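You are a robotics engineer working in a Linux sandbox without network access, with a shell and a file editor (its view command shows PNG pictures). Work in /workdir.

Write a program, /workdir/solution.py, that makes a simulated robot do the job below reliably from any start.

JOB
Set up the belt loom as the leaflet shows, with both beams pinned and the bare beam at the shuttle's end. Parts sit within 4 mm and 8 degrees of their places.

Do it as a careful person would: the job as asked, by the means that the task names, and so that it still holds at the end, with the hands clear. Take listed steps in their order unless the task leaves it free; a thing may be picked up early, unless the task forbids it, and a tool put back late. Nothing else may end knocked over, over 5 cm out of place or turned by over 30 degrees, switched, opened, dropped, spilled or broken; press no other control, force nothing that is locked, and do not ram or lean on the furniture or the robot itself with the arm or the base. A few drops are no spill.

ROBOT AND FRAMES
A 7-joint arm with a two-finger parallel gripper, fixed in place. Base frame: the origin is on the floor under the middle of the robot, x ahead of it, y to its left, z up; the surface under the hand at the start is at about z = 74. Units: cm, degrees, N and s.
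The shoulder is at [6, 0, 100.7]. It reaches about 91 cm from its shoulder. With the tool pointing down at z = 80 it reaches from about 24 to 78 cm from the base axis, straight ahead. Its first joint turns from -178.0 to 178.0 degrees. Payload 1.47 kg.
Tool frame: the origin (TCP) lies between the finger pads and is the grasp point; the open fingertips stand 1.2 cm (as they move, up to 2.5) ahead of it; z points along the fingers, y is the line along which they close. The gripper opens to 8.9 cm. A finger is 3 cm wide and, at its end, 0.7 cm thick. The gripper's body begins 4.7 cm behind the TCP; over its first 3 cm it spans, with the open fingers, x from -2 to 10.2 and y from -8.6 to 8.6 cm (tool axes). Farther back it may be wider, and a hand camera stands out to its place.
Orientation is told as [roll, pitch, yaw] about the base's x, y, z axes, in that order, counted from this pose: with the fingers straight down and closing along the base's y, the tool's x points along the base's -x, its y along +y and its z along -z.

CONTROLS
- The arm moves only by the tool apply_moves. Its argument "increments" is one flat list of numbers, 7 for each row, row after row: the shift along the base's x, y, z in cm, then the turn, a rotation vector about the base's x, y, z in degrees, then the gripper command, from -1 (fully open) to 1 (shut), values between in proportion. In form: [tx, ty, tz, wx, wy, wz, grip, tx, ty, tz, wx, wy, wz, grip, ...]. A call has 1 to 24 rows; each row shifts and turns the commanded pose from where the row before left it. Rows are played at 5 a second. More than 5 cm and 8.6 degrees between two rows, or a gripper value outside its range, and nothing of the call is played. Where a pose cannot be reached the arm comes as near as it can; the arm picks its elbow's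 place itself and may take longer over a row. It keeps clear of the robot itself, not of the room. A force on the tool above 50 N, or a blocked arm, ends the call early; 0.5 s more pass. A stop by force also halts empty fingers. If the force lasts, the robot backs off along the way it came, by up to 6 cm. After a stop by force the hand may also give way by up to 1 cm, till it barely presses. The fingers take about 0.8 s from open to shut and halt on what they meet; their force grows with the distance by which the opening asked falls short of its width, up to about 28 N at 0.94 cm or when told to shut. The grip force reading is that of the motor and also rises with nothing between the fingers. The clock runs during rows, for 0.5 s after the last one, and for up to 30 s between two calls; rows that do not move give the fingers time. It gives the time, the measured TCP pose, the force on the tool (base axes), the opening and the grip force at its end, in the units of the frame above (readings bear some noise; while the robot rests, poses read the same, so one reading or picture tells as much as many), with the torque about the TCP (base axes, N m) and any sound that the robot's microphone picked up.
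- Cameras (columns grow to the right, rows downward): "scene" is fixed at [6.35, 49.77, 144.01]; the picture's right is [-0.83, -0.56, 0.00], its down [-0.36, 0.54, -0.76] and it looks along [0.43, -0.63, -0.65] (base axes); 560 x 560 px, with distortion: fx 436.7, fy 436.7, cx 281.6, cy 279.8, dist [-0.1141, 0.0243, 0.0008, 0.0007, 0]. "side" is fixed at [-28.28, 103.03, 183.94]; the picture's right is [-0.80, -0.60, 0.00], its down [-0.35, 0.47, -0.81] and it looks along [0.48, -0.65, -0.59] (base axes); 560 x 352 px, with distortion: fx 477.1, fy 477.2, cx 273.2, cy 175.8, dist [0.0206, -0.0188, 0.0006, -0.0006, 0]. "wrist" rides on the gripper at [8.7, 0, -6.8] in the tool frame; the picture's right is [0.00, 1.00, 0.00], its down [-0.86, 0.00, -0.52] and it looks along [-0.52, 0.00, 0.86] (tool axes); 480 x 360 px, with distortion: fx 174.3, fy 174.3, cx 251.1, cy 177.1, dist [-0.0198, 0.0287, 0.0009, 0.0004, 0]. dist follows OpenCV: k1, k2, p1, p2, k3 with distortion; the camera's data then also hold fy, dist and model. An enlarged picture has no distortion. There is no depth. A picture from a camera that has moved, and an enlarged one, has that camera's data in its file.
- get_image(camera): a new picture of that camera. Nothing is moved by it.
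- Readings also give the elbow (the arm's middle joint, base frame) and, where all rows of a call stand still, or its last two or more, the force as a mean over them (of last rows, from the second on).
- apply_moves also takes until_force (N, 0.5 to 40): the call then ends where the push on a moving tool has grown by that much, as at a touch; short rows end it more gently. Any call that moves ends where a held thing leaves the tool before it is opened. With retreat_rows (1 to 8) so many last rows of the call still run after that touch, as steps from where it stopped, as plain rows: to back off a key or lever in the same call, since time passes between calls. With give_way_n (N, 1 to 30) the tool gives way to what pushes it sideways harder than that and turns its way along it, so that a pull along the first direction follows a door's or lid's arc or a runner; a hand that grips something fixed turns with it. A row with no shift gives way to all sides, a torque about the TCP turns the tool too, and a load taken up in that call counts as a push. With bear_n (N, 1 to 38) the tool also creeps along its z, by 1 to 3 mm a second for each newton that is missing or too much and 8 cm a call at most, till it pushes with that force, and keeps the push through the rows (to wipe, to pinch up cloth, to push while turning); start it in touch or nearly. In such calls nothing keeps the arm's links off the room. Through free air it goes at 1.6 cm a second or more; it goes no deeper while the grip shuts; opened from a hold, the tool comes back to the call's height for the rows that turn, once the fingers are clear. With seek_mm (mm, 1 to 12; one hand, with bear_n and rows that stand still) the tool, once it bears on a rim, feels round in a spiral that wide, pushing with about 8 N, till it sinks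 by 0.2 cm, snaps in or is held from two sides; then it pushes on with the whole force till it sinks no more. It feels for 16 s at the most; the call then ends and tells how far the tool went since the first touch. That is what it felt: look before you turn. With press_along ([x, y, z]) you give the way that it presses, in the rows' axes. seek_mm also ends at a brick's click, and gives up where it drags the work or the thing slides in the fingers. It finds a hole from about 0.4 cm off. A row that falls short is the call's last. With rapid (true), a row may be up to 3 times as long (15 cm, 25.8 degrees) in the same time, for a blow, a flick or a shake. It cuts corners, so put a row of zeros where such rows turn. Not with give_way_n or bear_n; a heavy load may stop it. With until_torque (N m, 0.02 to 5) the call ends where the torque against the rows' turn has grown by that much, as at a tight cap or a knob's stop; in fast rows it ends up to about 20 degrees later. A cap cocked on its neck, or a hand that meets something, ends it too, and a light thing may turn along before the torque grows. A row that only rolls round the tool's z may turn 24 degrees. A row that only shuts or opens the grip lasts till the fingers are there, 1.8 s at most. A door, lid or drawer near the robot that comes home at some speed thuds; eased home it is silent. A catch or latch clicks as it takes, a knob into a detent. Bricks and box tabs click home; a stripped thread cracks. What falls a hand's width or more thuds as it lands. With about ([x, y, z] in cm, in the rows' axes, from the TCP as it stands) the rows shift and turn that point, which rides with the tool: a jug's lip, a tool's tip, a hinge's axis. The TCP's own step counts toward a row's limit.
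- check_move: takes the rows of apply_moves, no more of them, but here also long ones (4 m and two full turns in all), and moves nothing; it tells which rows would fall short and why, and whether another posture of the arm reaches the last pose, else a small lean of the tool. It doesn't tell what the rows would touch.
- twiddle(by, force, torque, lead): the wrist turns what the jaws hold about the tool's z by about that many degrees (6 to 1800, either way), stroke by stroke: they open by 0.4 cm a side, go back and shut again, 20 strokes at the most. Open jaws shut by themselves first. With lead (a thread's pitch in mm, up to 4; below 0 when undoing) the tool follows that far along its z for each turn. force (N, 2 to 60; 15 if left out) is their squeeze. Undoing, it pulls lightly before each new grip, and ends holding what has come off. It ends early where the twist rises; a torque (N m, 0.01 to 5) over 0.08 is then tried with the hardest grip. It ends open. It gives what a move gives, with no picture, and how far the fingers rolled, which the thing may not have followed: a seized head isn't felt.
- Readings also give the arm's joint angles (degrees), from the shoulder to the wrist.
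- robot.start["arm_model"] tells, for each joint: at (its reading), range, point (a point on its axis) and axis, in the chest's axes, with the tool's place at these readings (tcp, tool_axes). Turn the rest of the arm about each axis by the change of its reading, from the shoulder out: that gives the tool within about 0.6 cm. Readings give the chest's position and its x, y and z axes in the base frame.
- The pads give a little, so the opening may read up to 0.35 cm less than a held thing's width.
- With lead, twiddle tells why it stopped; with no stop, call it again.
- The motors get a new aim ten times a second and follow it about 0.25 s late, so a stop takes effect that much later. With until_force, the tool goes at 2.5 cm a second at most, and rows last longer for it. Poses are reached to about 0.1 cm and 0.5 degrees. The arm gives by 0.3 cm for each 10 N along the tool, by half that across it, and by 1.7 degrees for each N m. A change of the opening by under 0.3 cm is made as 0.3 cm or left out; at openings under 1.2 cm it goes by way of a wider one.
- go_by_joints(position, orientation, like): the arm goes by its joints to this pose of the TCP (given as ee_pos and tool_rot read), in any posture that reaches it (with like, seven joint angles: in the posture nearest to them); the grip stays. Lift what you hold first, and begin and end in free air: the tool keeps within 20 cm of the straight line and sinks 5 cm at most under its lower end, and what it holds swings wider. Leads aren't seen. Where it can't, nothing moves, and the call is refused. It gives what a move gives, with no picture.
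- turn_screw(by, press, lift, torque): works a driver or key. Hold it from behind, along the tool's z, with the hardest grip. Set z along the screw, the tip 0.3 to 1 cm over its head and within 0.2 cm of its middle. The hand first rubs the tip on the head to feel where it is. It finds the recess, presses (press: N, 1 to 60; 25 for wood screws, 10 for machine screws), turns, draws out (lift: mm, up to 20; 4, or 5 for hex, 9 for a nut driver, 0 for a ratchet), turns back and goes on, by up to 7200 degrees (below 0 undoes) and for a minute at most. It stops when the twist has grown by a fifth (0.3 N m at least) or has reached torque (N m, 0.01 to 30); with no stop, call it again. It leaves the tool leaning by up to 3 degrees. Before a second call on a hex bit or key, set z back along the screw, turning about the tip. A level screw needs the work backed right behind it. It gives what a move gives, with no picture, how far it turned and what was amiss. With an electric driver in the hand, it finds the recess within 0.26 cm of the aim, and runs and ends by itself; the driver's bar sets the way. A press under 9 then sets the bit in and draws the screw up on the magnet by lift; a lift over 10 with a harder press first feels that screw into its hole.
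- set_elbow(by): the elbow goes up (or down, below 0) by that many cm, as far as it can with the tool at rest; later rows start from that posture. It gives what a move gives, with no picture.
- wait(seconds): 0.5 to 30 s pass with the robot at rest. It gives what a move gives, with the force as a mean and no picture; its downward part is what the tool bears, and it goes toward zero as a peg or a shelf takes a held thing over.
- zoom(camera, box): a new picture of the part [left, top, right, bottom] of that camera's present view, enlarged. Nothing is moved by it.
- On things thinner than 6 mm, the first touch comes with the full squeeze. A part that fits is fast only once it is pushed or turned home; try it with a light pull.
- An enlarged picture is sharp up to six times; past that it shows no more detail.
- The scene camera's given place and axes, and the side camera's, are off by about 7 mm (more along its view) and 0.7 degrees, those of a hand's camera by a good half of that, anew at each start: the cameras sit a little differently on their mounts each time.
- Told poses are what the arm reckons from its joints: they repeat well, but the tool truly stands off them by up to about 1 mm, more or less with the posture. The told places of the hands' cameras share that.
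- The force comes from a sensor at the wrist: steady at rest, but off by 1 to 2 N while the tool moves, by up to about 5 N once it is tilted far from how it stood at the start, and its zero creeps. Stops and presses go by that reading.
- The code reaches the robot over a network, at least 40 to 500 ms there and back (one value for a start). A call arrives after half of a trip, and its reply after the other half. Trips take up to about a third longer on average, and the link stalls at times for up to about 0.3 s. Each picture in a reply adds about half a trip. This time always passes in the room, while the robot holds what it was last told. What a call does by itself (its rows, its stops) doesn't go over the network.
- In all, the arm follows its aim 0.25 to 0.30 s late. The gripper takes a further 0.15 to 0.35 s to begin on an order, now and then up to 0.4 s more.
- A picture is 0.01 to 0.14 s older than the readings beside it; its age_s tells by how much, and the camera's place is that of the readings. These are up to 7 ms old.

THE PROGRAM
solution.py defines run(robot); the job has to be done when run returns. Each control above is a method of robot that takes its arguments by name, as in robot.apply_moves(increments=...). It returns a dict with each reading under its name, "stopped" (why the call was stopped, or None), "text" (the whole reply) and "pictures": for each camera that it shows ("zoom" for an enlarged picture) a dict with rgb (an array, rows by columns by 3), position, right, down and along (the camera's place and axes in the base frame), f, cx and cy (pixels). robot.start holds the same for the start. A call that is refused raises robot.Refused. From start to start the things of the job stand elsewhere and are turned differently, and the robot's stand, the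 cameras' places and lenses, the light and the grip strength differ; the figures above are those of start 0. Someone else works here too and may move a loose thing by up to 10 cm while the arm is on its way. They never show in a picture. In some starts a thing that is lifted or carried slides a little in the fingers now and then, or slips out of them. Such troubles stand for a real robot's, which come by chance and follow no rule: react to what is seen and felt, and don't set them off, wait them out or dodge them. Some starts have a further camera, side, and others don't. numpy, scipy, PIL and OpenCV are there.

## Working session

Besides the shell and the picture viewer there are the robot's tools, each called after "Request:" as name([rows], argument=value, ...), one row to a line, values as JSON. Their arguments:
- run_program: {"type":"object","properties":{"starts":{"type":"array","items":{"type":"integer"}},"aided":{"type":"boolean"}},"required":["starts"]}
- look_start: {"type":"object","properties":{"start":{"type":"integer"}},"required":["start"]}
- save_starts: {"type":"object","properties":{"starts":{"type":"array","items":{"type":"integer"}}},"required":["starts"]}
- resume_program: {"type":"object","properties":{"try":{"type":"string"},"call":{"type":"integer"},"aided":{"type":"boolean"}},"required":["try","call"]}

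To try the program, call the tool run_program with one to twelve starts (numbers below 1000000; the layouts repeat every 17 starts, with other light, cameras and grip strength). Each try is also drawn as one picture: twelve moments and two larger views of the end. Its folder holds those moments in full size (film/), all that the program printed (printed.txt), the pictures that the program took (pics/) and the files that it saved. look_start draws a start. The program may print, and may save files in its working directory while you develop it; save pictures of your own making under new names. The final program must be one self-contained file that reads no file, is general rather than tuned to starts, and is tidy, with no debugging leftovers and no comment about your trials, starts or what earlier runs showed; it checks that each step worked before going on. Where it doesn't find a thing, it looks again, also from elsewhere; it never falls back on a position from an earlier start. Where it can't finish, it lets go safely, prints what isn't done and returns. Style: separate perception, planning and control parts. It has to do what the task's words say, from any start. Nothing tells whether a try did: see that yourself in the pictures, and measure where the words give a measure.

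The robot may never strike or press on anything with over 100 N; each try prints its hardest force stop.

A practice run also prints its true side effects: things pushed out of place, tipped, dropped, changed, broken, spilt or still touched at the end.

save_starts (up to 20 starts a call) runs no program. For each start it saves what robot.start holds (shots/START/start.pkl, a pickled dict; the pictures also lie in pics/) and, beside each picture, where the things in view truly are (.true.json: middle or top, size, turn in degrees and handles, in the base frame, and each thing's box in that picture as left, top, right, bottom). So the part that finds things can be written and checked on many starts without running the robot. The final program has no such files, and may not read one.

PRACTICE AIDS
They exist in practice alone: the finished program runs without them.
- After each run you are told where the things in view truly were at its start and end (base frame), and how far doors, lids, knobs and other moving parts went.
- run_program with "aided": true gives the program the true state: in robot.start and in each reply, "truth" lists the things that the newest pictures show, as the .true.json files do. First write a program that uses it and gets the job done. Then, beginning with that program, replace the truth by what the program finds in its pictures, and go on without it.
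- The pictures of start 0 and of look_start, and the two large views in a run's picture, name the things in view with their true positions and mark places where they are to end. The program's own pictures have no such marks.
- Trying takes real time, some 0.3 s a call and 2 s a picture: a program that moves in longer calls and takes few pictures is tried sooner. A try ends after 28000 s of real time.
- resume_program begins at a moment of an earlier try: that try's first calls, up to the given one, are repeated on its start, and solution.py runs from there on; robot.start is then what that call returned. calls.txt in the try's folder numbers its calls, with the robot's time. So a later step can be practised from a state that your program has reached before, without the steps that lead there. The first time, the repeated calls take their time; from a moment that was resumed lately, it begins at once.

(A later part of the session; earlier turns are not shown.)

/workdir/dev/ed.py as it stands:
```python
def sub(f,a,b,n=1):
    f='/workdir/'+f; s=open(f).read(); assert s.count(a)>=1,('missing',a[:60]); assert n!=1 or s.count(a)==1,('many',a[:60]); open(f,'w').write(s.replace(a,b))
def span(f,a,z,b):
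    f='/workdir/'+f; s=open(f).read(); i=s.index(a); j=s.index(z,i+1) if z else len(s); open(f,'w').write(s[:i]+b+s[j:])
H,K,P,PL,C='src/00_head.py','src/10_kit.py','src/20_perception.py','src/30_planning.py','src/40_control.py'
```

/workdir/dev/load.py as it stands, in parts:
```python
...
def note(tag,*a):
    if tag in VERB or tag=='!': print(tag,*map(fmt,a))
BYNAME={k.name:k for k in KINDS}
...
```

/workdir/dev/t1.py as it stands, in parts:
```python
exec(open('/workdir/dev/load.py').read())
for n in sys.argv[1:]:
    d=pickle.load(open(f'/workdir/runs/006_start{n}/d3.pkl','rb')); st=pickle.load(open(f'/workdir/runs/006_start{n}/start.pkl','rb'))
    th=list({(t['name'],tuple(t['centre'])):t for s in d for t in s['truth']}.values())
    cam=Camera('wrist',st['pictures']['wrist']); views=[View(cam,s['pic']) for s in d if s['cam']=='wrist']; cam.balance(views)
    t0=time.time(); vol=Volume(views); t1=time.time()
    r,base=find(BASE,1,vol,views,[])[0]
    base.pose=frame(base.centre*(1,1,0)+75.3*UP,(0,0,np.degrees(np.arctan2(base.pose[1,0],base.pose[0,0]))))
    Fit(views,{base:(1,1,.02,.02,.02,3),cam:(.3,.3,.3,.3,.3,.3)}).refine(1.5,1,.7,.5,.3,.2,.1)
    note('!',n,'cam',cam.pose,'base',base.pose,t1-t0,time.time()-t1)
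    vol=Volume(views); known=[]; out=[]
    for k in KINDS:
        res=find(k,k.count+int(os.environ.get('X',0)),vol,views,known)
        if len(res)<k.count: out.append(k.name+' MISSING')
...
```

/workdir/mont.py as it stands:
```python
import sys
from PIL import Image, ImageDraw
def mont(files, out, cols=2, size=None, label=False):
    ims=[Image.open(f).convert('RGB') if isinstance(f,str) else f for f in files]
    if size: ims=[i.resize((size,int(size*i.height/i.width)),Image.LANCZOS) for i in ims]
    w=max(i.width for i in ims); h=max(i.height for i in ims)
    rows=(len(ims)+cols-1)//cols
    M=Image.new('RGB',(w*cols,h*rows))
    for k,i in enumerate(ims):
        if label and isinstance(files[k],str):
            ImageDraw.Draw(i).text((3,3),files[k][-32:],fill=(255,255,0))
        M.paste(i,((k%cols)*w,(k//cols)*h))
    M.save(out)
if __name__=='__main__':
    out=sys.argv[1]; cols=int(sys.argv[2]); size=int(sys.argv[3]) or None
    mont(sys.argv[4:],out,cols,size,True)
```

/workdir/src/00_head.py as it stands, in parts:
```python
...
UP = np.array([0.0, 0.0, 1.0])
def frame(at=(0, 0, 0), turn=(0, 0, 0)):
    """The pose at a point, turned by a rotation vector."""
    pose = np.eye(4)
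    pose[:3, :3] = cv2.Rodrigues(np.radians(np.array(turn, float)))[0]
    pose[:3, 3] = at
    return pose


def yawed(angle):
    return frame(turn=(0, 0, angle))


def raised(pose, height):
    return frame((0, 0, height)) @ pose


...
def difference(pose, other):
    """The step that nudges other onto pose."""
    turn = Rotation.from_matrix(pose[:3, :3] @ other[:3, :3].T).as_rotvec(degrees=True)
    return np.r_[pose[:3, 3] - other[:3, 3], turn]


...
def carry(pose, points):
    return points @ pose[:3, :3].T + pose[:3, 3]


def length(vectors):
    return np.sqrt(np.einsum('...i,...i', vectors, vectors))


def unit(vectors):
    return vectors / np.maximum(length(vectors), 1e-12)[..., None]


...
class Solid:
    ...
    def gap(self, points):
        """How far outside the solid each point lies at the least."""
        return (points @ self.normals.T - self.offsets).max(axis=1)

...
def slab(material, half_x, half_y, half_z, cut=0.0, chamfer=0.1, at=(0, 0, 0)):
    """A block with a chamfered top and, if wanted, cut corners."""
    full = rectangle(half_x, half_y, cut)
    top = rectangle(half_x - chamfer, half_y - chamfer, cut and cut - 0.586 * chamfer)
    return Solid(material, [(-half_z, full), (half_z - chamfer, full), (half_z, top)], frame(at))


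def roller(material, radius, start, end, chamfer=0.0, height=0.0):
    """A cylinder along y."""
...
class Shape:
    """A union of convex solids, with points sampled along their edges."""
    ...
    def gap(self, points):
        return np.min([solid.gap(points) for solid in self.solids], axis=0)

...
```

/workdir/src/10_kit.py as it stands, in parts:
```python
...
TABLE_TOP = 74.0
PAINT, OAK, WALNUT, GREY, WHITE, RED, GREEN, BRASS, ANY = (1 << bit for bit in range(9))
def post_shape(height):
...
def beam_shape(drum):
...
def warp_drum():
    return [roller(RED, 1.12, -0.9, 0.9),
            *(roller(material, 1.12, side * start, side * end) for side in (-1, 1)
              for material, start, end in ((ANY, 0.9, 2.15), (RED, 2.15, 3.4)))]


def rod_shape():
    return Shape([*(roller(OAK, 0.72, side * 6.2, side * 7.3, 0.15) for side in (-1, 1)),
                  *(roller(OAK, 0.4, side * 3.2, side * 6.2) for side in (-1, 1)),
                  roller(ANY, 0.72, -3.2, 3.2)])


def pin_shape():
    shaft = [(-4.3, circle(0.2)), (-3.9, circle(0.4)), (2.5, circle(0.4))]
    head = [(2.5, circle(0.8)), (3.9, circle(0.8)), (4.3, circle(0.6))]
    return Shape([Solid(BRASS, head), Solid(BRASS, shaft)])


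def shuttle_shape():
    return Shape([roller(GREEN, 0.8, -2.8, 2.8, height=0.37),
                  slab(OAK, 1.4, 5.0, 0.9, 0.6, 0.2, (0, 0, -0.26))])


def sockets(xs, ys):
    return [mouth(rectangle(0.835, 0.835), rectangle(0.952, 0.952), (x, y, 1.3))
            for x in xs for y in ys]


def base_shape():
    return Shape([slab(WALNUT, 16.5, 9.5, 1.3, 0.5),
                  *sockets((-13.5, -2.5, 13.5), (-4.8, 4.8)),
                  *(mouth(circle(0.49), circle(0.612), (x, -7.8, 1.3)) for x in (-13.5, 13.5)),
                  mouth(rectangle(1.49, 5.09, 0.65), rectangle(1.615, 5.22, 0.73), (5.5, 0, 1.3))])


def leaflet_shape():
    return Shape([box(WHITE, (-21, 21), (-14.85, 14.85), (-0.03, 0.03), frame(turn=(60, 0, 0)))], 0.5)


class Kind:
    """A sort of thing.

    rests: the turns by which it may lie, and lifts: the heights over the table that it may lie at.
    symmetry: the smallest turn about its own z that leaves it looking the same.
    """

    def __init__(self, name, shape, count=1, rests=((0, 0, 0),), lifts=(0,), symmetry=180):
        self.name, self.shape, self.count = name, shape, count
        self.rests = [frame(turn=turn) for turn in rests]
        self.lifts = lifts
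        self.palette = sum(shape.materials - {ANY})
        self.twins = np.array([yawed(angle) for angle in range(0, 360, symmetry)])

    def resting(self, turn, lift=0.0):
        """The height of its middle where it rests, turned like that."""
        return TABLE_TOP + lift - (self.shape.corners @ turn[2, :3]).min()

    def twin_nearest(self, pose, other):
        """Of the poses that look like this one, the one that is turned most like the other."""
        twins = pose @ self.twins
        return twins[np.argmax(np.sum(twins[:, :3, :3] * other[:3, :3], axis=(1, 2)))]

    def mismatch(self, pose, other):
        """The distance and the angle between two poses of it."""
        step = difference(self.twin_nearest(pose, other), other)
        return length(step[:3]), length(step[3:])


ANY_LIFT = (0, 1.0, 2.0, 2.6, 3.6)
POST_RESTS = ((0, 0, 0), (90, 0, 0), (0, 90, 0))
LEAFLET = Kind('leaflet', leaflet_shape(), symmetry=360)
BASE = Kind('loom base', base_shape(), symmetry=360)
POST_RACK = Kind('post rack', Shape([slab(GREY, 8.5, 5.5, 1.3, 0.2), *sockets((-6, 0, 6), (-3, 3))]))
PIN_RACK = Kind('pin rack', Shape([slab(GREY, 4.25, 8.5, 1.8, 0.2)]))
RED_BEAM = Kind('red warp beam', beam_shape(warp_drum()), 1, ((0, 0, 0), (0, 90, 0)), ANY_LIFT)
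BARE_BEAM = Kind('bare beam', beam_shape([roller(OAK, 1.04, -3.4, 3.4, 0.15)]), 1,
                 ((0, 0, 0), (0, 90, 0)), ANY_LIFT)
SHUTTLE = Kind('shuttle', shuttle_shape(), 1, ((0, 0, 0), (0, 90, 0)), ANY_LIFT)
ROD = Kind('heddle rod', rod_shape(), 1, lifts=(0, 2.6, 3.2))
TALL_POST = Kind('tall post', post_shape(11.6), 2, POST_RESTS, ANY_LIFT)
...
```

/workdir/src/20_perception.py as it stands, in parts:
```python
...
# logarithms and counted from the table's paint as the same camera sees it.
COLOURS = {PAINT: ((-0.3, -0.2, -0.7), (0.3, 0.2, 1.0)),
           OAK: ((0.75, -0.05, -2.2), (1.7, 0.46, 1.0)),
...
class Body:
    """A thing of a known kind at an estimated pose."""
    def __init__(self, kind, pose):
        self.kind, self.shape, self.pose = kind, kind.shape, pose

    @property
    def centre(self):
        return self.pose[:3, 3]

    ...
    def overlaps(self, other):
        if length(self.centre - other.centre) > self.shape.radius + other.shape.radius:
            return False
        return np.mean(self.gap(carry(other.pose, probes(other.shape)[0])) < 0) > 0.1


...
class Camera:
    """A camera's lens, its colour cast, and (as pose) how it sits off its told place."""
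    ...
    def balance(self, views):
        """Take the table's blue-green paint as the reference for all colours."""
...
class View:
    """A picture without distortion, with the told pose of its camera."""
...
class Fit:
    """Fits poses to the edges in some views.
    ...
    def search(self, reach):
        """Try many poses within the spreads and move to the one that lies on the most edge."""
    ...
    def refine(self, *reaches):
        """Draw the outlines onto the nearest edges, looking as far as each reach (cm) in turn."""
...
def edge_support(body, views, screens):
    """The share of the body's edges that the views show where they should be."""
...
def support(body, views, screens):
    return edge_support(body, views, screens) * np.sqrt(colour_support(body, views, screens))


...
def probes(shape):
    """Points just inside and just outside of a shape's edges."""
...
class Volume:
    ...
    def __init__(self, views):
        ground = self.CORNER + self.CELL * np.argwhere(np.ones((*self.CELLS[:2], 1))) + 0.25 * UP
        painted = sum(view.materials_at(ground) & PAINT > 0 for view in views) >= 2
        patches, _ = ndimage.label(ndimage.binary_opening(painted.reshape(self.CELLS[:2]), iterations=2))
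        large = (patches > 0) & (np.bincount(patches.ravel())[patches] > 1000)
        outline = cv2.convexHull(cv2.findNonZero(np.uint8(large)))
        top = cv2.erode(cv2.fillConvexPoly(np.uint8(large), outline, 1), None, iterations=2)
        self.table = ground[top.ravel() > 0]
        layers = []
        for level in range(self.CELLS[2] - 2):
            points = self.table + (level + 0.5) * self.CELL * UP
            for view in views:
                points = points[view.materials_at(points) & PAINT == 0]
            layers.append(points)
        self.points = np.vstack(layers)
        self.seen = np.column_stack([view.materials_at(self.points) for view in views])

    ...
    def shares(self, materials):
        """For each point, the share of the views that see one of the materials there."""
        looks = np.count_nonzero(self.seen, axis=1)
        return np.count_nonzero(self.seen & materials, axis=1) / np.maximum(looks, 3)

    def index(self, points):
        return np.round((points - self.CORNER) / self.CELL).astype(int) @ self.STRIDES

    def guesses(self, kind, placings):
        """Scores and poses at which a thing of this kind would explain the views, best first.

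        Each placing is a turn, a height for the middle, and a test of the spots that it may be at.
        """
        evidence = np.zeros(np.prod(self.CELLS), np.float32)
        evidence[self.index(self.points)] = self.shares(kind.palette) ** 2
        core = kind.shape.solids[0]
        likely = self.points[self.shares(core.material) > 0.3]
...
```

View /tmp/a.png

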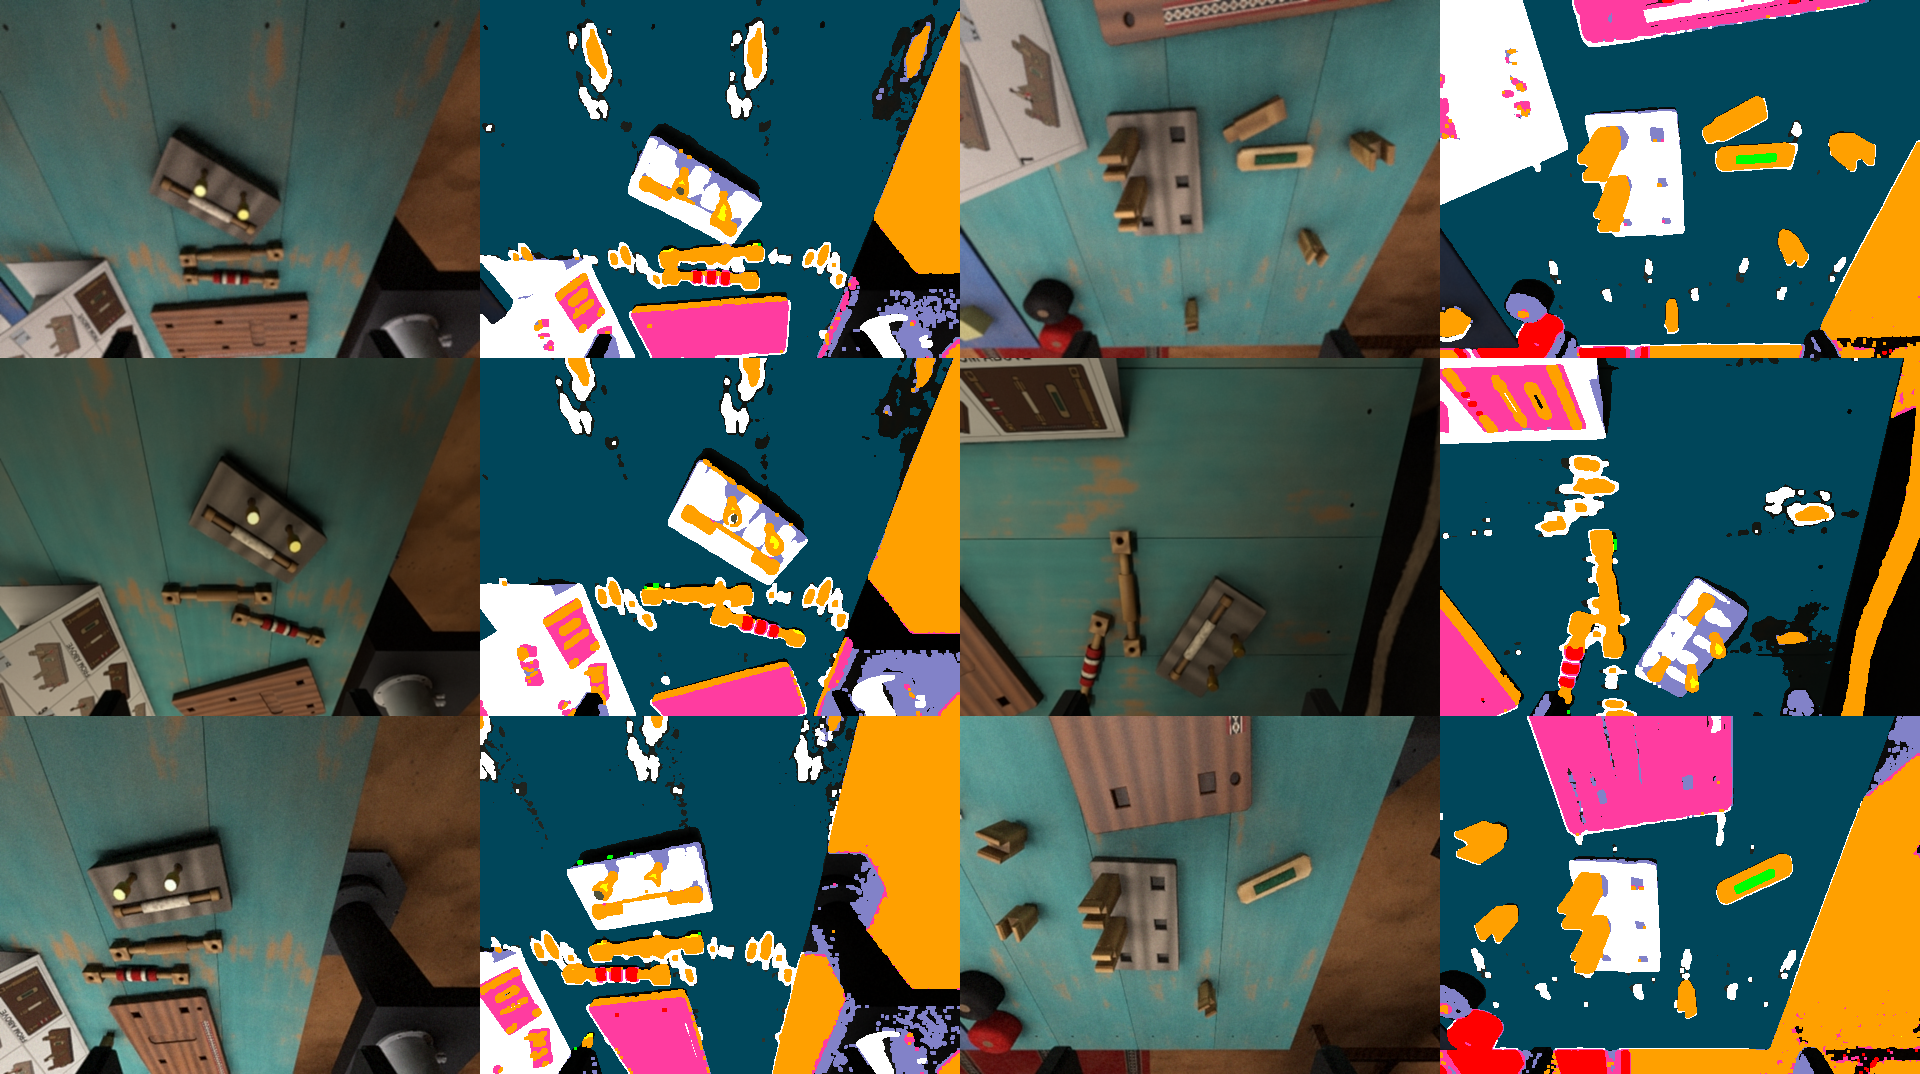

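```bash
cd /workdir && python3 - <<'E'
exec(open('/workdir/dev/ed.py').read())
span(K,"class Kind:",None,'''class Kind:
    """A sort of thing.

    rests: the turns by which it may lie, the usual one first.
    lookalikes: the turns of its own after which it looks nearly the same.
    symmetry: the smallest turn about its own z after which it looks just the same.
    """

    def __init__(self, name, shape, count=1, rests=(), lookalikes=(), symmetry=180):
        self.name, self.shape, self.count = name, shape, count
        self.palette = sum(shape.materials - {ANY})
        self.rests = [frame(turn=turn) for turn in ((0, 0, 0), *rests)]
        self.lookalikes = [frame(turn=turn) for turn in ((0, 0, 0), *lookalikes)]
        self.twins = np.array([yawed(angle) for angle in range(0, 360, symmetry)])

    def resting(self, turn, surface=TABLE_TOP):
        """The height of its middle where it lies on a surface, turned like that."""
        return surface - (self.shape.corners @ turn[2, :3]).min()

    def twin_nearest(self, pose, other):
        """Of the poses that look like this one, the one that is turned most like the other."""
        twins = pose @ self.twins
        return twins[np.argmax(np.sum(twins[:, :3, :3] * other[:3, :3], axis=(1, 2)))]

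    def mismatch(self, pose, other):
        """The distance and the angle between two poses of it."""
        step = difference(self.twin_nearest(pose, other), other)
        return length(step[:3]), length(step[3:])


def post_kind(name, height, count):
    return Kind(name, post_shape(height), count, [(90, 0, 0), (0, 90, 0)],
                [(0, 0, 90), (180, 0, 0), 180 * unit(np.array([1, 1, 0]))])


def beam_kind(name, drum):
    return Kind(name, beam_shape(drum), 1, [(0, 90, 0)], [(0, 90, 0), (0, -90, 0)])


BASE = Kind('loom base', base_shape(), symmetry=360)
LEAFLET = Kind('leaflet', leaflet_shape(), symmetry=360)
POST_RACK = Kind('post rack', Shape([slab(GREY, 8.5, 5.5, 1.3, 0.2), *sockets((-6, 0, 6), (-3, 3))]))
PIN_RACK = Kind('pin rack', Shape([slab(GREY, 4.25, 8.5, 1.8, 0.2)]))
RED_BEAM = beam_kind('red warp beam', warp_drum())
BARE_BEAM = beam_kind('bare beam', [roller(OAK, 1.04, -3.4, 3.4, 0.15)])
SHUTTLE = Kind('shuttle', shuttle_shape(), 1, [(0, 90, 0)])
ROD = Kind('heddle rod', rod_shape())
TALL_POST = post_kind('tall post', 11.6, 2)
SHORT_POST = post_kind('short post', 7.6, 4)
PIN = Kind('pin', pin_shape(), 2, [(86.5, 0, 0)], symmetry=1)
STANDS = (BASE, POST_RACK, PIN_RACK)
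PARTS = (RED_BEAM, BARE_BEAM, SHUTTLE, ROD, TALL_POST, SHORT_POST, PIN)
KINDS = (BASE, LEAFLET, POST_RACK, PIN_RACK, *PARTS)

# A place that a stand has for a part, in the stand's frame.
Berth = namedtuple('Berth', 'stand kind pose')
LOOM = [Berth(BASE, SHUTTLE, frame((5.5, 0, 1.86))),
        *(Berth(BASE, SHORT_POST, frame((x, y, 3.5))) for x in (-13.5, 13.5) for y in (-4.8, 4.8)),
        *(Berth(BASE, TALL_POST, frame((-2.5, y, 5.5))) for y in (-4.8, 4.8)),
        Berth(BASE, RED_BEAM, frame((-13.5, 0, 5.7))),
        Berth(BASE, BARE_BEAM, frame((13.5, 0, 5.7))),
        *(Berth(BASE, PIN, frame((x, -7.8, 4.4))) for x in (-13.5, 13.5)),
        Berth(BASE, ROD, frame((-2.5, 0, 9.5)))]
RACKED = [*(Berth(POST_RACK, kind, frame((x, y, z), (0, 0, yaw)))
            for kind, z in ((SHORT_POST, 3.5), (TALL_POST, 5.5))
            for x in (-6, 0, 6) for y in (-3, 3) for yaw in (0, 90)),
          *(Berth(PIN_RACK, PIN, frame((x, y, 3.1))) for x in (-2.5, 2.5) for y in (-3, 3)),
          *(Berth(PIN_RACK, ROD, frame((x, 0, 2.15))) for x in (-1.5, 1.5))]

''')
span(P,"    def guesses(self, kind, placings):",None,'''    def evidence(self, kind):
        """A function that rates a pose of this kind, when shifted sideways by each of some spots."""
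        cells = np.zeros(np.prod(self.CELLS), np.float32)
        cells[self.index(self.points - self.CORNER)] = self.shares(kind.palette) ** 2

        def rate(pose, spots=np.zeros((1, 3)), thinning=1):
            inside, outside = (
                cells.take(self.index(spots)[:, None] + self.index(carry(pose, points[::thinning]) - self.CORNER),
                           mode='clip').mean(axis=1) for points in probes(kind.shape))
            return inside - outside

        return rate

    def guesses(self, kind, stands):
        """Scores and poses at which a thing of this kind could rest, best first."""
        rate, core = self.evidence(kind), kind.shape.solids[0]
        berths = [stand.pose @ berth.pose for stand in stands for berth in RACKED + LOOM
                  if berth.stand is stand.kind and berth.kind is kind]
        found = [(1.2 * rate(pose)[0], pose) for pose in berths]
        likely = self.points[self.shares(core.material) > 0.3]
        surfaces = np.full(len(likely), TABLE_TOP)
        for stand in stands:
            over = stand.gap(likely * (1 - UP) + stand.centre * UP) < 0
            surfaces[over] = stand.centre[2] + stand.shape.corners[:, 2].max()
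        for rest, surface in itertools.product(kind.rests, np.unique(surfaces)):
            lying = raised(rest, kind.resting(rest, surface))
            anchor = carry(lying, core.centre)
            spots = likely[(surfaces == surface) & (abs(likely[:, 2] - anchor[2]) <= self.CELL / 2)] * (1 - UP)
            for yaw in range(0, 360, 6):
                found += self.peaks(rate, yawed(yaw) @ frame(anchor * (UP - 1)) @ lying, spots)
        return sorted(found, key=lambda guess: -guess[0])

    @staticmethod
    def peaks(rate, pose, spots):
        spots = spots[np.argsort(-rate(pose, spots, 8))[:60]]
        scores = rate(pose, spots)
        while len(scores) and scores.max() > 0.1:
            spot = spots[scores.argmax()]
            yield scores.max(), frame(spot) @ pose
            scores[length(spots - spot) < 2.5] = 0


RESTING = (0.3, 0.3, 0.06, 0.5, 0.5, 7.0)


def best_fit(kind, poses, views, screens, spread=RESTING):
    """Fit a thing of this kind from each of the poses; give the one that the views bear out best."""
    bodies = [Body(kind, pose) for pose in poses]
    for body in bodies:
        Fit(views, {body: spread}, screens).search(1.2).refine(0.5, 0.25, 0.12, 0.06)
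        body.support = support(body, views, screens)
        note('guess', kind.name, body.pose, body.support)  # DEV
    return max(bodies, key=lambda body: body.support + 0.03 * body.pose[2, 2])


def find(kind, count, guesses, views, known):
    """Up to so many bodies of this kind that the views bear out, best first."""
    found = []
    while guesses and len(found) < count + 3 and sum(body.support > 0.55 for body in found) < count:
        top_score, top_pose = guesses[0]
        near = [length(pose[:2, 3] - top_pose[:2, 3]) < 0.6 * kind.shape.radius for _, pose in guesses]
        rivals = []
        for score, pose in itertools.compress(guesses, near):
            if len(rivals) == 8 or (rivals and score < 0.6 * top_score):
                break
            if all(kind.mismatch(pose, other)[1] > 20 for other in rivals):
                rivals.append(pose)
        body = best_fit(kind, rivals, views, known)
        note('spot', kind.name, top_score, len(rivals), body.pose, body.support)  # DEV
        found.append(body)
        guesses = list(itertools.compress(guesses, np.logical_not(near)))
        if body.support > 0.4:
            guesses = [guess for guess in guesses if not body.overlaps(Body(kind, guess[1]))]
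    return sorted(found, key=lambda body: -body.support)[:count]

''')
span(P,"    def index(self, points):","    def evidence",'''    def index(self, offsets):
        cells = np.round(offsets / self.CELL).astype(int)
        cells[:, 2] = np.maximum(cells[:, 2], 0)
        return cells @ self.STRIDES

''')
sub(P,"        self.kind, self.shape, self.pose = kind, kind.shape, pose\n","        self.kind, self.shape, self.pose = kind, kind.shape, pose\n        self.support = 0.0\n")
sub('dev/t1.py',"r,base=find(BASE,1,vol,views,[])[0]","base=find(BASE,1,vol.guesses(BASE,[]),views,[])[0]")
sub('dev/t1.py',",vol,views,known)",",vol.guesses(k,[b for b in known if b.kind in STANDS]),views,known); res=[(b.support,b) for b in res]")
sub('dev/t1.py',"if ts:","if ts and (k is not LEAFLET or r<.6):")
sub('dev/t1.py',"note('!',n,","print(n,end=' ');note('cam',n,")
E
(python3 dev/t1.py 1 19 20 24 26 > /tmp/o1 &  V=spot python3 dev/t1.py 27 30 31 32 33 > /tmp/o2; wait); cat /tmp/o1; grep -v "spot [a-km-z]" /tmp/o2 | grep -v "spot loom"; python3 -c "
import pickle
d=pickle.load(open('/workdir/runs/006_start33/d3.pkl','rb')); print([(i,t['centre'],t['yaw']) for i,s in enumerate(d) for t in s['truth'] if t['name']=='leaflet']); print([(s['p'].round(0).tolist()) for s in d])"
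```

```text
1 loom  0.69 leafl 0.83 post  0.60 pin r 0.70 red w 0.65 bare  0.67 shutt 0.47 heddl 0.67 tall  0.66  0.65 short 0.67  0.63  0.62  0.59 pin 0.65  0.64 18s
19 loom  0.74 leafl 0.70 post  0.54 pin r 0.71 red w 0.75 bare  0.73 shutt 0.65 heddl 0.71 tall  0.70  0.66 short 0.71  0.71  0.69  0.67 pin 0.76  0.72 16s
20 loom  0.72 leafl 0.78 post  0.58 pin r 0.61 red w 0.73 bare  0.71 shutt 0.59 heddl 0.68 tall  0.71  0.71 short 0.71  0.71  0.69  0.65 pin 0.75  0.75 16s
24 loom  0.77 leafl 0.80 post  0.62 pin r 0.63 red w 0.76 bare  0.74 shutt 0.64 heddl 0.69 tall  0.72  0.72 short 0.72  0.71  0.67  0.66 pin 0.68  0.66 19s
26 loom  0.77 leafl 0.83 post  0.59 pin r 0.74 red w 0.77 bare  0.73 shutt 0.71 heddl 0.73 tall  0.72  0.69 short 0.83  0.76  0.75  0.70 pin 0.81  0.70 18s
spot leaflet 0.43 4 [74.36 -7.65 87.31|-0.1 -0.0 -88.4] 0.81
loom  0.71 leafl 0.81 post  0.60 pin r 0.67 red w 0.66 bare  0.70 shutt 0.50 heddl 0.68 ERR 0.46 0.3 t0 tall  0.67  0.60 short 0.79  0.64  0.63  0.61 pin 0.74  0.58 17s
spot leaflet 0.35 2 [81.33 -5.99 87.26|-0.7 -0.0 -94.7] 0.82
loom  0.75 leafl 0.82 post  0.60 pin r 0.73 red w 0.74 bare  0.73 shutt 0.62 heddl 0.73 tall  0.71  0.68 short 0.73  0.73  0.69  0.66 pin 0.76  0.75 17s
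spot leaflet 0.42 4 [76.04 -0.11 87.30|-0.2 -0.0 -87.0] 0.73
loom  0.70 leafl 0.73 post  0.55 pin r 0.67 red w 0.62 bare  0.64 shutt 0.40 heddl 0.73 tall  0.63  0.59 short 0.67  0.61  0.57  0.45 pin 0.58  0.24 ERR 3.02 0.2 t0 27s
spot leaflet 0.39 5 [73.01 5.80 87.23|0.0 -0.2 -92.6] 0.81
loom  0.74 leafl 0.81 post  0.60 pin r 0.61 red w 0.66 bare  0.65 shutt 0.45 heddl 0.69 tall  0.67  0.65 short 0.65  0.64  0.59  0.54 pin 0.65  0.65 21s
spot leaflet 0.23 2 [73.77 -3.44 86.89|0.7 -0.1 87.1] 0.31
spot leaflet 0.20 8 [80.15 18.66 86.88|1.1 0.2 69.3] 0.33
spot leaflet 0.15 4 [73.04 -20.39 86.88|0.6 -0.2 91.2] 0.20
spot leaflet 0.13 2 [70.07 46.81 86.91|-0.7 0.4 30.8] 0.11
loom  0.74 leafl 0.33 ERR 25.57 162.3 t0 post  0.58 pin r 0.66 red w 0.69 bare  0.70 shutt 0.55 heddl 0.69 ERR 0.48 0.5 t0 tall  0.69  0.68 short 0.69  0.63  0.63 ERR 0.24 3.8 t0  0.47 pin 0.64  0.29 ERR 69.95 0.2 t0 19s
[(5, [88.8, -5.4, 87.3], -93.0)]
[[44.0, -43.0, 109.0], [44.0, -43.0, 109.0], [52.0, -17.0, 109.0], [52.0, 18.0, 109.0], [50.0, 37.0, 106.0], [51.0, 0.0, 106.0], [50.0, -38.0, 106.0], [52.0, -20.0, 109.0], [52.0, 15.0, 109.0], [45.0, 42.0, 109.0], [45.0, 42.0, 109.0]]
```

```bash
cd /workdir && python3 - <<'E'
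exec(open('/workdir/dev/ed.py').read())
sub(P,"(0.3, 0.2, 1.0))","(0.3, 0.2, 0.5))")
sub(P,"""        layers = []
""","""        overhang = np.roll(top, round(15 / self.CELL), axis=0)
        footprint, layers = ground[(top | overhang).ravel() > 0], []
""")
sub(P,"points = self.table + (level","points = footprint + (level")
E
(V=spot python3 dev/t1.py 31 27 > /tmp/o1 &  V=spot python3 dev/t1.py 33 32 > /tmp/o2; wait); cat /tmp/o1 /tmp/o2 | grep -E "^loom|spot (leaf|hedd|pin [0-9])"; python3 -c "
import pickle
for n in (27,33):
  d=pickle.load(open(f'/workdir/runs/006_start{n}/d3.pkl','rb')); print([(i,t['centre'],t['yaw']) for i,s in enumerate(d) for t in s['truth'] if t['name'] in('heddle rod','pin rack')][:4])"
```

```text
spot leaflet 0.42 7 [76.04 -0.11 87.30|-0.2 -0.0 -87.0] 0.73
spot heddle rod 1.01 1 [49.23 -33.84 77.94|-0.1 -0.1 -121.7] 0.73
spot pin 0.66 1 [49.67 -38.88 78.91|-0.1 -0.1 -121.7] 0.58
spot pin 0.62 1 [44.56 -35.91 81.91|-0.2 -0.0 -83.9] 0.24
spot pin 0.33 1 [61.48 17.35 80.98|0.0 0.0 149.9] 0.19
spot pin 0.21 3 [60.91 19.80 80.96|-0.1 0.0 -174.1] 0.07
spot pin 0.18 2 [61.92 25.34 77.31|86.5 0.0 -4.0] 0.00
loom  0.70 leafl 0.73 post  0.55 pin r 0.67 red w 0.62 bare  0.64 shutt 0.40 heddl 0.73 tall  0.63  0.59 short 0.67  0.61  0.57  0.45 pin 0.58  0.24 ERR 3.02 0.2 t0 27s
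spot leaflet 0.43 6 [74.36 -7.65 87.31|-0.1 -0.0 -88.4] 0.81
spot heddle rod 0.84 1 [42.57 -37.61 78.34|-0.0 -0.0 -122.7] 0.68
spot pin 0.67 1 [37.77 -39.45 78.95|-0.1 -0.1 -122.4] 0.74
spot pin 0.62 1 [69.98 34.03 78.32|0.1 0.1 119.9] 0.24
spot pin 0.56 1 [42.82 -42.68 78.95|-0.1 -0.1 -123.0] 0.58
loom  0.71 leafl 0.81 post  0.60 pin r 0.67 red w 0.66 bare  0.70 shutt 0.50 heddl 0.68 ERR 0.46 0.3 t0 tall  0.67  0.60 short 0.79  0.64  0.63  0.61 pin 0.74  0.58 19s
spot leaflet 0.29 5 [87.21 -5.65 86.81|-0.2 0.2 -93.2] 0.70
spot heddle rod 0.89 1 [54.17 -36.36 78.37|-0.3 -0.0 100.4] 0.69
spot pin 0.62 1 [57.83 -39.87 78.95|-0.1 0.0 -79.4] 0.64
spot pin 0.61 1 [64.47 29.18 80.89|0.1 0.0 -119.8] 0.12
spot pin 0.58 1 [51.94 -40.89 81.95|0.1 -0.2 84.2] 0.21
spot pin 0.48 1 [64.11 21.80 80.91|0.0 0.0 -30.1] 0.24
spot pin 0.32 1 [75.74 27.78 78.28|-0.1 -0.2 24.0] 0.29
loom  0.74 leafl 0.70 post  0.58 pin r 0.66 red w 0.69 bare  0.70 shutt 0.55 heddl 0.69 ERR 0.48 0.5 t0 tall  0.69  0.68 short 0.69  0.63  0.63 ERR 0.24 3.8 t0  0.47 pin 0.64  0.29 ERR 69.95 0.2 t0 23s
spot leaflet 0.39 7 [73.01 5.80 87.23|0.0 -0.2 -92.6] 0.81
spot heddle rod 1.06 1 [42.99 -25.97 77.97|-0.0 -0.4 -98.7] 0.69
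spot pin 0.55 1 [45.26 -30.51 78.91|-0.2 -0.4 -99.8] 0.65
spot pin 0.55 1 [33.88 35.06 78.32|0.0 0.2 35.9] 0.23
spot pin 0.55 1 [39.33 -29.49 78.92|-0.3 -0.3 -101.0] 0.65
loom  0.74 leafl 0.81 post  0.60 pin r 0.61 red w 0.66 bare  0.65 shutt 0.45 heddl 0.69 tall  0.67  0.65 short 0.65  0.64  0.59  0.54 pin 0.65  0.65 23s
[(0, [42.5, -37.7, 77.9], -123.0), (0, [41.6, -39.0, 75.8], -123.0), (1, [42.5, -37.7, 77.9], -123.0), (1, [41.6, -39.0, 75.8], -123.0)]
[(0, [54.1, -36.4, 77.9], -80.0), (0, [54.3, -37.9, 75.8], -80.0), (1, [54.1, -36.4, 77.9], -80.0), (1, [54.3, -37.9, 75.8], -80.0)]
```

```bash
cd /workdir && python3 - <<'E'
exec(open('/workdir/dev/ed.py').read())
sub(P,"            if all(kind.mismatch(pose, other)[1] > 20 for other in rivals):","            if all(kind.mismatch(pose, other)[1] > 20 or abs(pose[2, 3] - other[2, 3]) > 0.3\n                   for other in rivals):")
E
(python3 dev/t1.py 31 27 > /tmp/o1 &  python3 dev/t1.py 33 32 > /tmp/o2; wait); cat /tmp/o1 /tmp/o2
sed -n '/^def run/,$p' runs/005_start0/solution.py | head -70
```

```text
31 loom  0.70 leafl 0.73 post  0.55 pin r 0.67 red w 0.62 bare  0.64 shutt 0.40 heddl 0.73 tall  0.63  0.59 short 0.67  0.61  0.57  0.45 pin 0.63  0.58 27s
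27 loom  0.71 leafl 0.81 post  0.60 pin r 0.67 red w 0.66 bare  0.70 shutt 0.50 heddl 0.70 tall  0.67  0.60 short 0.79  0.64  0.63  0.61 pin 0.74  0.58 21s
33 loom  0.74 leafl 0.70 post  0.58 pin r 0.66 red w 0.69 bare  0.70 shutt 0.55 heddl 0.69 ERR 0.48 0.5 t0 tall  0.69  0.68 short 0.69  0.63  0.63 ERR 0.24 3.8 t0  0.47 pin 0.64  0.54 23s
32 loom  0.74 leafl 0.81 post  0.60 pin r 0.61 red w 0.66 bare  0.65 shutt 0.45 heddl 0.69 tall  0.67  0.65 short 0.65  0.64  0.59  0.54 pin 0.65  0.65 26s
def run(robot):
    a=Arm(robot)
    a.move(a.p+[0,0,5])
    try:
        P=B(10,0)+[76.6]
        for yaw,t,d in ((90,0,17),(270,0,17),(180,0,17),(90,35,25),(270,35,25),(90,-20,25),(270,-20,25),(180,20,45),(90,20,45),(270,20,45)): look(a,P,yaw,d,d*.5,t,'cal')
        a.move([a.p[0],a.p[1],100])
        job(a,'shuttle',[40.23,10.47],167.5,77.25,2.8,(5.5,0),BY-90,79.3)
        job(a,'post',[43.84,20.27],156.9,80,2.2,(13.5,4.8),BY,81)
        job(a,'post2',[62.6,26.9],173,80,2.5,(13.5,-4.8),BY+90,81,0)
        job(a,'post3',[69,25.5],72,80,2.2,(-13.5,4.8),BY,81,0)
        job(a,'post4',[69.9,-2.7],40,80,2.5,(-13.5,-4.8),BY-90,81,0)
        job(a,'tall',[61.3,10],-90,85,2.2,(-2.5,4.8),BY,85,0)
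        job(a,'tall2',[61.3,4],-90,85,2.2,(-2.5,-4.8),BY,85,0)
        job(a,'red',[55.07,-31.47],177.6,76.8,2.2,(-13.5,0),BY+90,82.6,rad=10)
        job(a,'bare',[67,-37.6],0,76.8,2.0,(13.5,0),BY+90,82.6,rad=10)
        job(a,'pin',[40.78,-52.06],195,83.5,1.6,(13.5,-7.8),BY+90,84.5)
        job(a,'pin2',[46.56,-50.45],195,83.5,1.6,(-13.5,-7.8),BY+90,84.5,0)
        job(a,'rod',[42.58,-47.38],195.6,79.9,1.4,(-2.5,0),BY+90,87.1,rad=8,touch=True)
    finally: a.save('d2.pkl')
```

```bash
cd /workdir && python3 - <<'E'
exec(open('/workdir/dev/ed.py').read())
sub(P,"abs(pose[2, 3] - other[2, 3]) > 0.3","abs(pose[2, 3] - other[2, 3]) > 0.5")
sub(P,"1.2 * rate(pose)[0]","1.35 * rate(pose)[0]")
E
grep -l "0.03, 0, 0" runs/006*/printed.txt | head -1 | xargs tail -29 | cut -c1-90; sed -n '/^def job/,/^def run/p' runs/005_start0/solution.py | cut -c1-220; sed -n 40,75p runs/005_start0/calls.txt | cut -c1-150
```

```text
[ 45.3  42.7 109.2] t 34.0 [45.27, 42.67, 109.04] [-0.2, -12.0, -90.1] F [0.2, 0.2, -0.3] 
[0, 0, -1] [45.01, -0.01, 94.06] [0.3, -0.1, -159.9]
[0, 0, -1] [45.05, -0.14, 93.19] [0.3, -0.1, -159.9]
[0.03, 0, 0] [45.09, -0.03, 93.06] [0.3, -0.1, -159.9]
[0.03, 0, 0] [45.1, -0.04, 93.07] [0.3, -0.1, -159.9]
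[0.03, 0, 0] [45.1, -0.04, 93.07] [0.3, -0.1, -159.9]
[-0.03, 0, 0] [45.1, -0.04, 93.07] [0.3, -0.1, -159.9]
[-0.03, 0, 0] [45.1, -0.04, 93.07] [0.3, -0.1, -159.9]
[-0.03, 0, 0] [45.01, 0.04, 93.08] [0.3, -0.1, -159.9]
[-0.03, 0, 0] [44.94, -0.06, 93.08] [0.3, -0.1, -159.9]
[0, 0, 0] [44.94, -0.06, 93.08] [0.3, -0.1, -159.9]
[0, 0, 0] [44.94, -0.05, 93.08] [0.3, -0.1, -159.9]
[0, 0.03, 0] [44.94, -0.06, 93.08] [0.3, -0.1, -159.9]
[0, 0.03, 0] [45.0, 0.03, 93.09] [0.3, -0.1, -159.9]
[0, 0.03, 0] [45.0, 0.02, 93.09] [0.3, -0.1, -159.9]
[0, -0.03, 0] [45.0, 0.02, 93.09] [0.3, -0.1, -159.9]
[0, -0.03, 0] [45.0, 0.03, 93.09] [0.3, -0.1, -159.9]
[0, -0.03, 0] [44.95, -0.07, 93.07] [0.3, -0.1, -159.9]
[0, 0, -0.3] [45.0, -0.06, 92.76] [0.3, -0.1, -159.9]
[0, 0, -0.3] [45.02, -0.06, 92.46] [0.3, -0.1, -159.9]
[0, 0, -0.3] [44.96, -0.06, 92.13] [0.3, -0.2, -159.9]
[0.05, 0, -0.3] [44.97, -0.04, 91.85] [0.3, -0.1, -159.9]
[0, 0, -0.3] [45.02, -0.06, 91.54] [0.3, -0.1, -159.9]
[0, 0.05, -0.3] [45.07, 0.05, 91.33] [0.3, -0.1, -159.8]
[0, 0, -0.3] [45.04, 0.04, 90.96] [0.3, -0.1, -159.8]
[0, 0, 0.3] [44.99, 0.0, 91.3] [0.3, -0.1, -159.9]
[0, 0, 0.3] [44.99, 0.0, 91.58] [0.3, -0.1, -159.9]
[0, 0, -0.3] [45.0, 0.05, 91.23] [0.3, -0.2, -159.9]
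[0, 0, -0.3] [45.02, 0.03, 90.94] [0.3, -0.1, -159.9]
def job(a,tag,xy,yaw,z,w,dst,dyaw,dz,show=True,rad=6,touch=False):
    print('==',tag)
    a.move(grip=g(w+1.6)); a.joints(list(np.array(xy)*min(1,70/np.hypot(*xy)))+[96],down(yaw)); a.move(xy+[max(z+4,88)],down(yaw)); a.move(xy+[z+3],down(yaw)); a.move(xy+[z],down(yaw),until_force=5); a.show('down')
    if touch: a.rows([[0,0,.08,0,0,0,a.grip]]); a.show('back')
    a.grip=1; a.rows([[0]*6+[1]]); a.show('shut')
    a.move(xy+[z+4],step=1); a.show('lift'); a.move(xy+[max(z+7,88)]); a.move(list(np.array(xy)*min(1,70/np.hypot(*xy)))+[98])
    a.zoom(a.p+[0,0,-2],rad+2,tag='hand_'+tag)
    if show:
        for y in (124,214):
            a.joints([25,22,118],down(y,-25 if y==124 else 0)); a.zoom(a.p+a.R[:,2]*2,rad,cam='scene',tag='side_'+tag)
    a.joints(B(*dst)+[98],down(dyaw)); a.move(B(*dst)+[dz+(8 if 'pin' in tag else 3)],down(dyaw)); a.move(B(*dst)+[dz+(7.5 if 'pin' in tag else 2.8)],down(dyaw)); a.show('over')
    a.zoom(a.p+[0,0,-4],rad+2,tag='over_'+tag)
    a.move(B(*dst)+[dz-.6],down(dyaw),until_force=5,step=.3); a.show('touch'); print([l for l in a.last['text'].split('\n') if 'sound' in l])
    for k in range(2):
        a.rows([[0,0,-.15,0,0,0,1]]); a.show('push')
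    a.rows([[0,0,.25,0,0,0,1]]); a.show('relax')
    a.grip=g(w+1.2); a.rows([[0]*6+[a.grip]]); a.show('open')
    a.move(a.p+[0,0,7]); a.zoom(B(*dst)+[dz-3],rad+2,tag='done_'+tag); a.move([a.p[0],a.p[1],98])
def run(robot):
40 63.7 s apply_moves
41 65.3 s apply_moves
42 66.3 s apply_moves
43 67.5 s apply_moves
44 67.5 s zoom
45 69.5 s go_by_joints
46 69.5 s zoom
47 71.8 s go_by_joints
48 71.8 s zoom
49 74.2 s go_by_joints
50 75.6 s apply_moves
51 76.4 s apply_moves
52 76.5 s zoom
53 79.5 s apply_moves
54 80.3 s apply_moves
55 81.1 s apply_moves
56 81.9 s apply_moves
57 83.1 s apply_moves
58 84.1 s apply_moves
59 84.2 s zoom
60 85.4 s apply_moves
61 86.8 s apply_moves
62 89.3 s go_by_joints
63 91.1 s apply_moves
64 92.1 s apply_moves
65 93.9 s apply_moves
66 95.1 s apply_moves
67 96.7 s apply_moves
68 97.5 s apply_moves
69 98.7 s apply_moves
70 98.8 s zoom
71 100.3 s go_by_joints
72 100.4 s zoom
73 102.7 s go_by_joints
74 102.7 s zoom
75 104.4 s go_by_joints
```

```bash
cd /workdir && cat > dev/t2.py <<'E'
exec(open('/workdir/dev/load.py').read())
for n in sys.argv[1:]:
    d=pickle.load(open(f'/workdir/runs/006_start{n}/d3.pkl','rb')); st=pickle.load(open(f'/workdir/runs/006_start{n}/start.pkl','rb'))
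    th=list({(t['name'],tuple(t['centre'])):t for s in d for t in s['truth']}.values())
    cam=Camera('wrist',st['pictures']['wrist']); views=[View(cam,s['pic']) for s in d if s['cam']=='wrist']; cam.balance(views)
    B=[Body(BYNAME[t['name']],frame(t['centre'],(0,0,t['yaw']))) for t in th if t['name'] in('loom base','pin rack','bare beam','tall post')]
    f0=views[0].focal
    for fs in (1,.97,.98,.99,1,1.01,1.02,1.03):
        for v in views: v.focal=f0*fs
        Fit(views,{**{b:(.1,.1,.002,.002,.002,1) for b in B},cam:(.5,.5,1,.4,.4,.4)},B).refine(1.5,1,.5,.3,.2,.1)
        note('!',n,fs,cam.pose,[round(edge_support(b,views,B)*1000) for b in B])
E
(python3 dev/t2.py 19 > /tmp/o1 &  python3 dev/t2.py 26 > /tmp/o2; wait); cat /tmp/o1 /tmp/o2
```

```text
! 19 1 [-0.02 -0.28 -1.45|-0.4 0.0 -0.1] (795 721 700 746 782)
! 19 0.97 [-0.22 -0.15 -0.40|-0.2 0.3 -0.0] (745 672 629 699 759)
! 19 0.98 [-0.14 -0.19 -0.73|-0.2 0.2 -0.0] (768 701 667 718 771)
! 19 0.99 [-0.07 -0.23 -1.07|-0.3 0.1 -0.1] (786 712 693 736 779)
! 19 1 [-0.02 -0.28 -1.45|-0.4 0.0 -0.1] (795 722 701 747 782)
! 19 1.01 [0.01 -0.34 -1.82|-0.5 0.0 -0.1] (796 705 679 757 778)
! 19 1.02 [-0.03 -0.40 -2.22|-0.6 0.0 -0.0] (795 681 662 755 767)
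! 19 1.03 [-0.00 -0.44 -2.59|-0.6 -0.0 -0.0] (784 668 638 757 760)
! 26 1 [-0.20 -0.07 0.73|-0.3 0.3 0.0] (827 708 714 747 824)
! 26 0.97 [-0.18 0.06 1.76|-0.1 0.2 0.0] (762 685 639 724 769)
! 26 0.98 [-0.21 0.01 1.44|-0.2 0.3 0.0] (792 703 690 739 789)
! 26 0.99 [-0.20 -0.04 1.11|-0.2 0.3 0.0] (814 710 715 747 809)
! 26 1 [-0.20 -0.07 0.74|-0.3 0.3 0.0] (827 706 715 747 824)
! 26 1.01 [-0.20 -0.14 0.39|-0.4 0.3 0.0] (830 723 682 739 827)
! 26 1.02 [-0.22 -0.19 0.03|-0.4 0.3 0.1] (825 699 670 735 818)
! 26 1.03 [-0.23 -0.22 -0.34|-0.5 0.3 0.1] (813 662 672 727 785)
```

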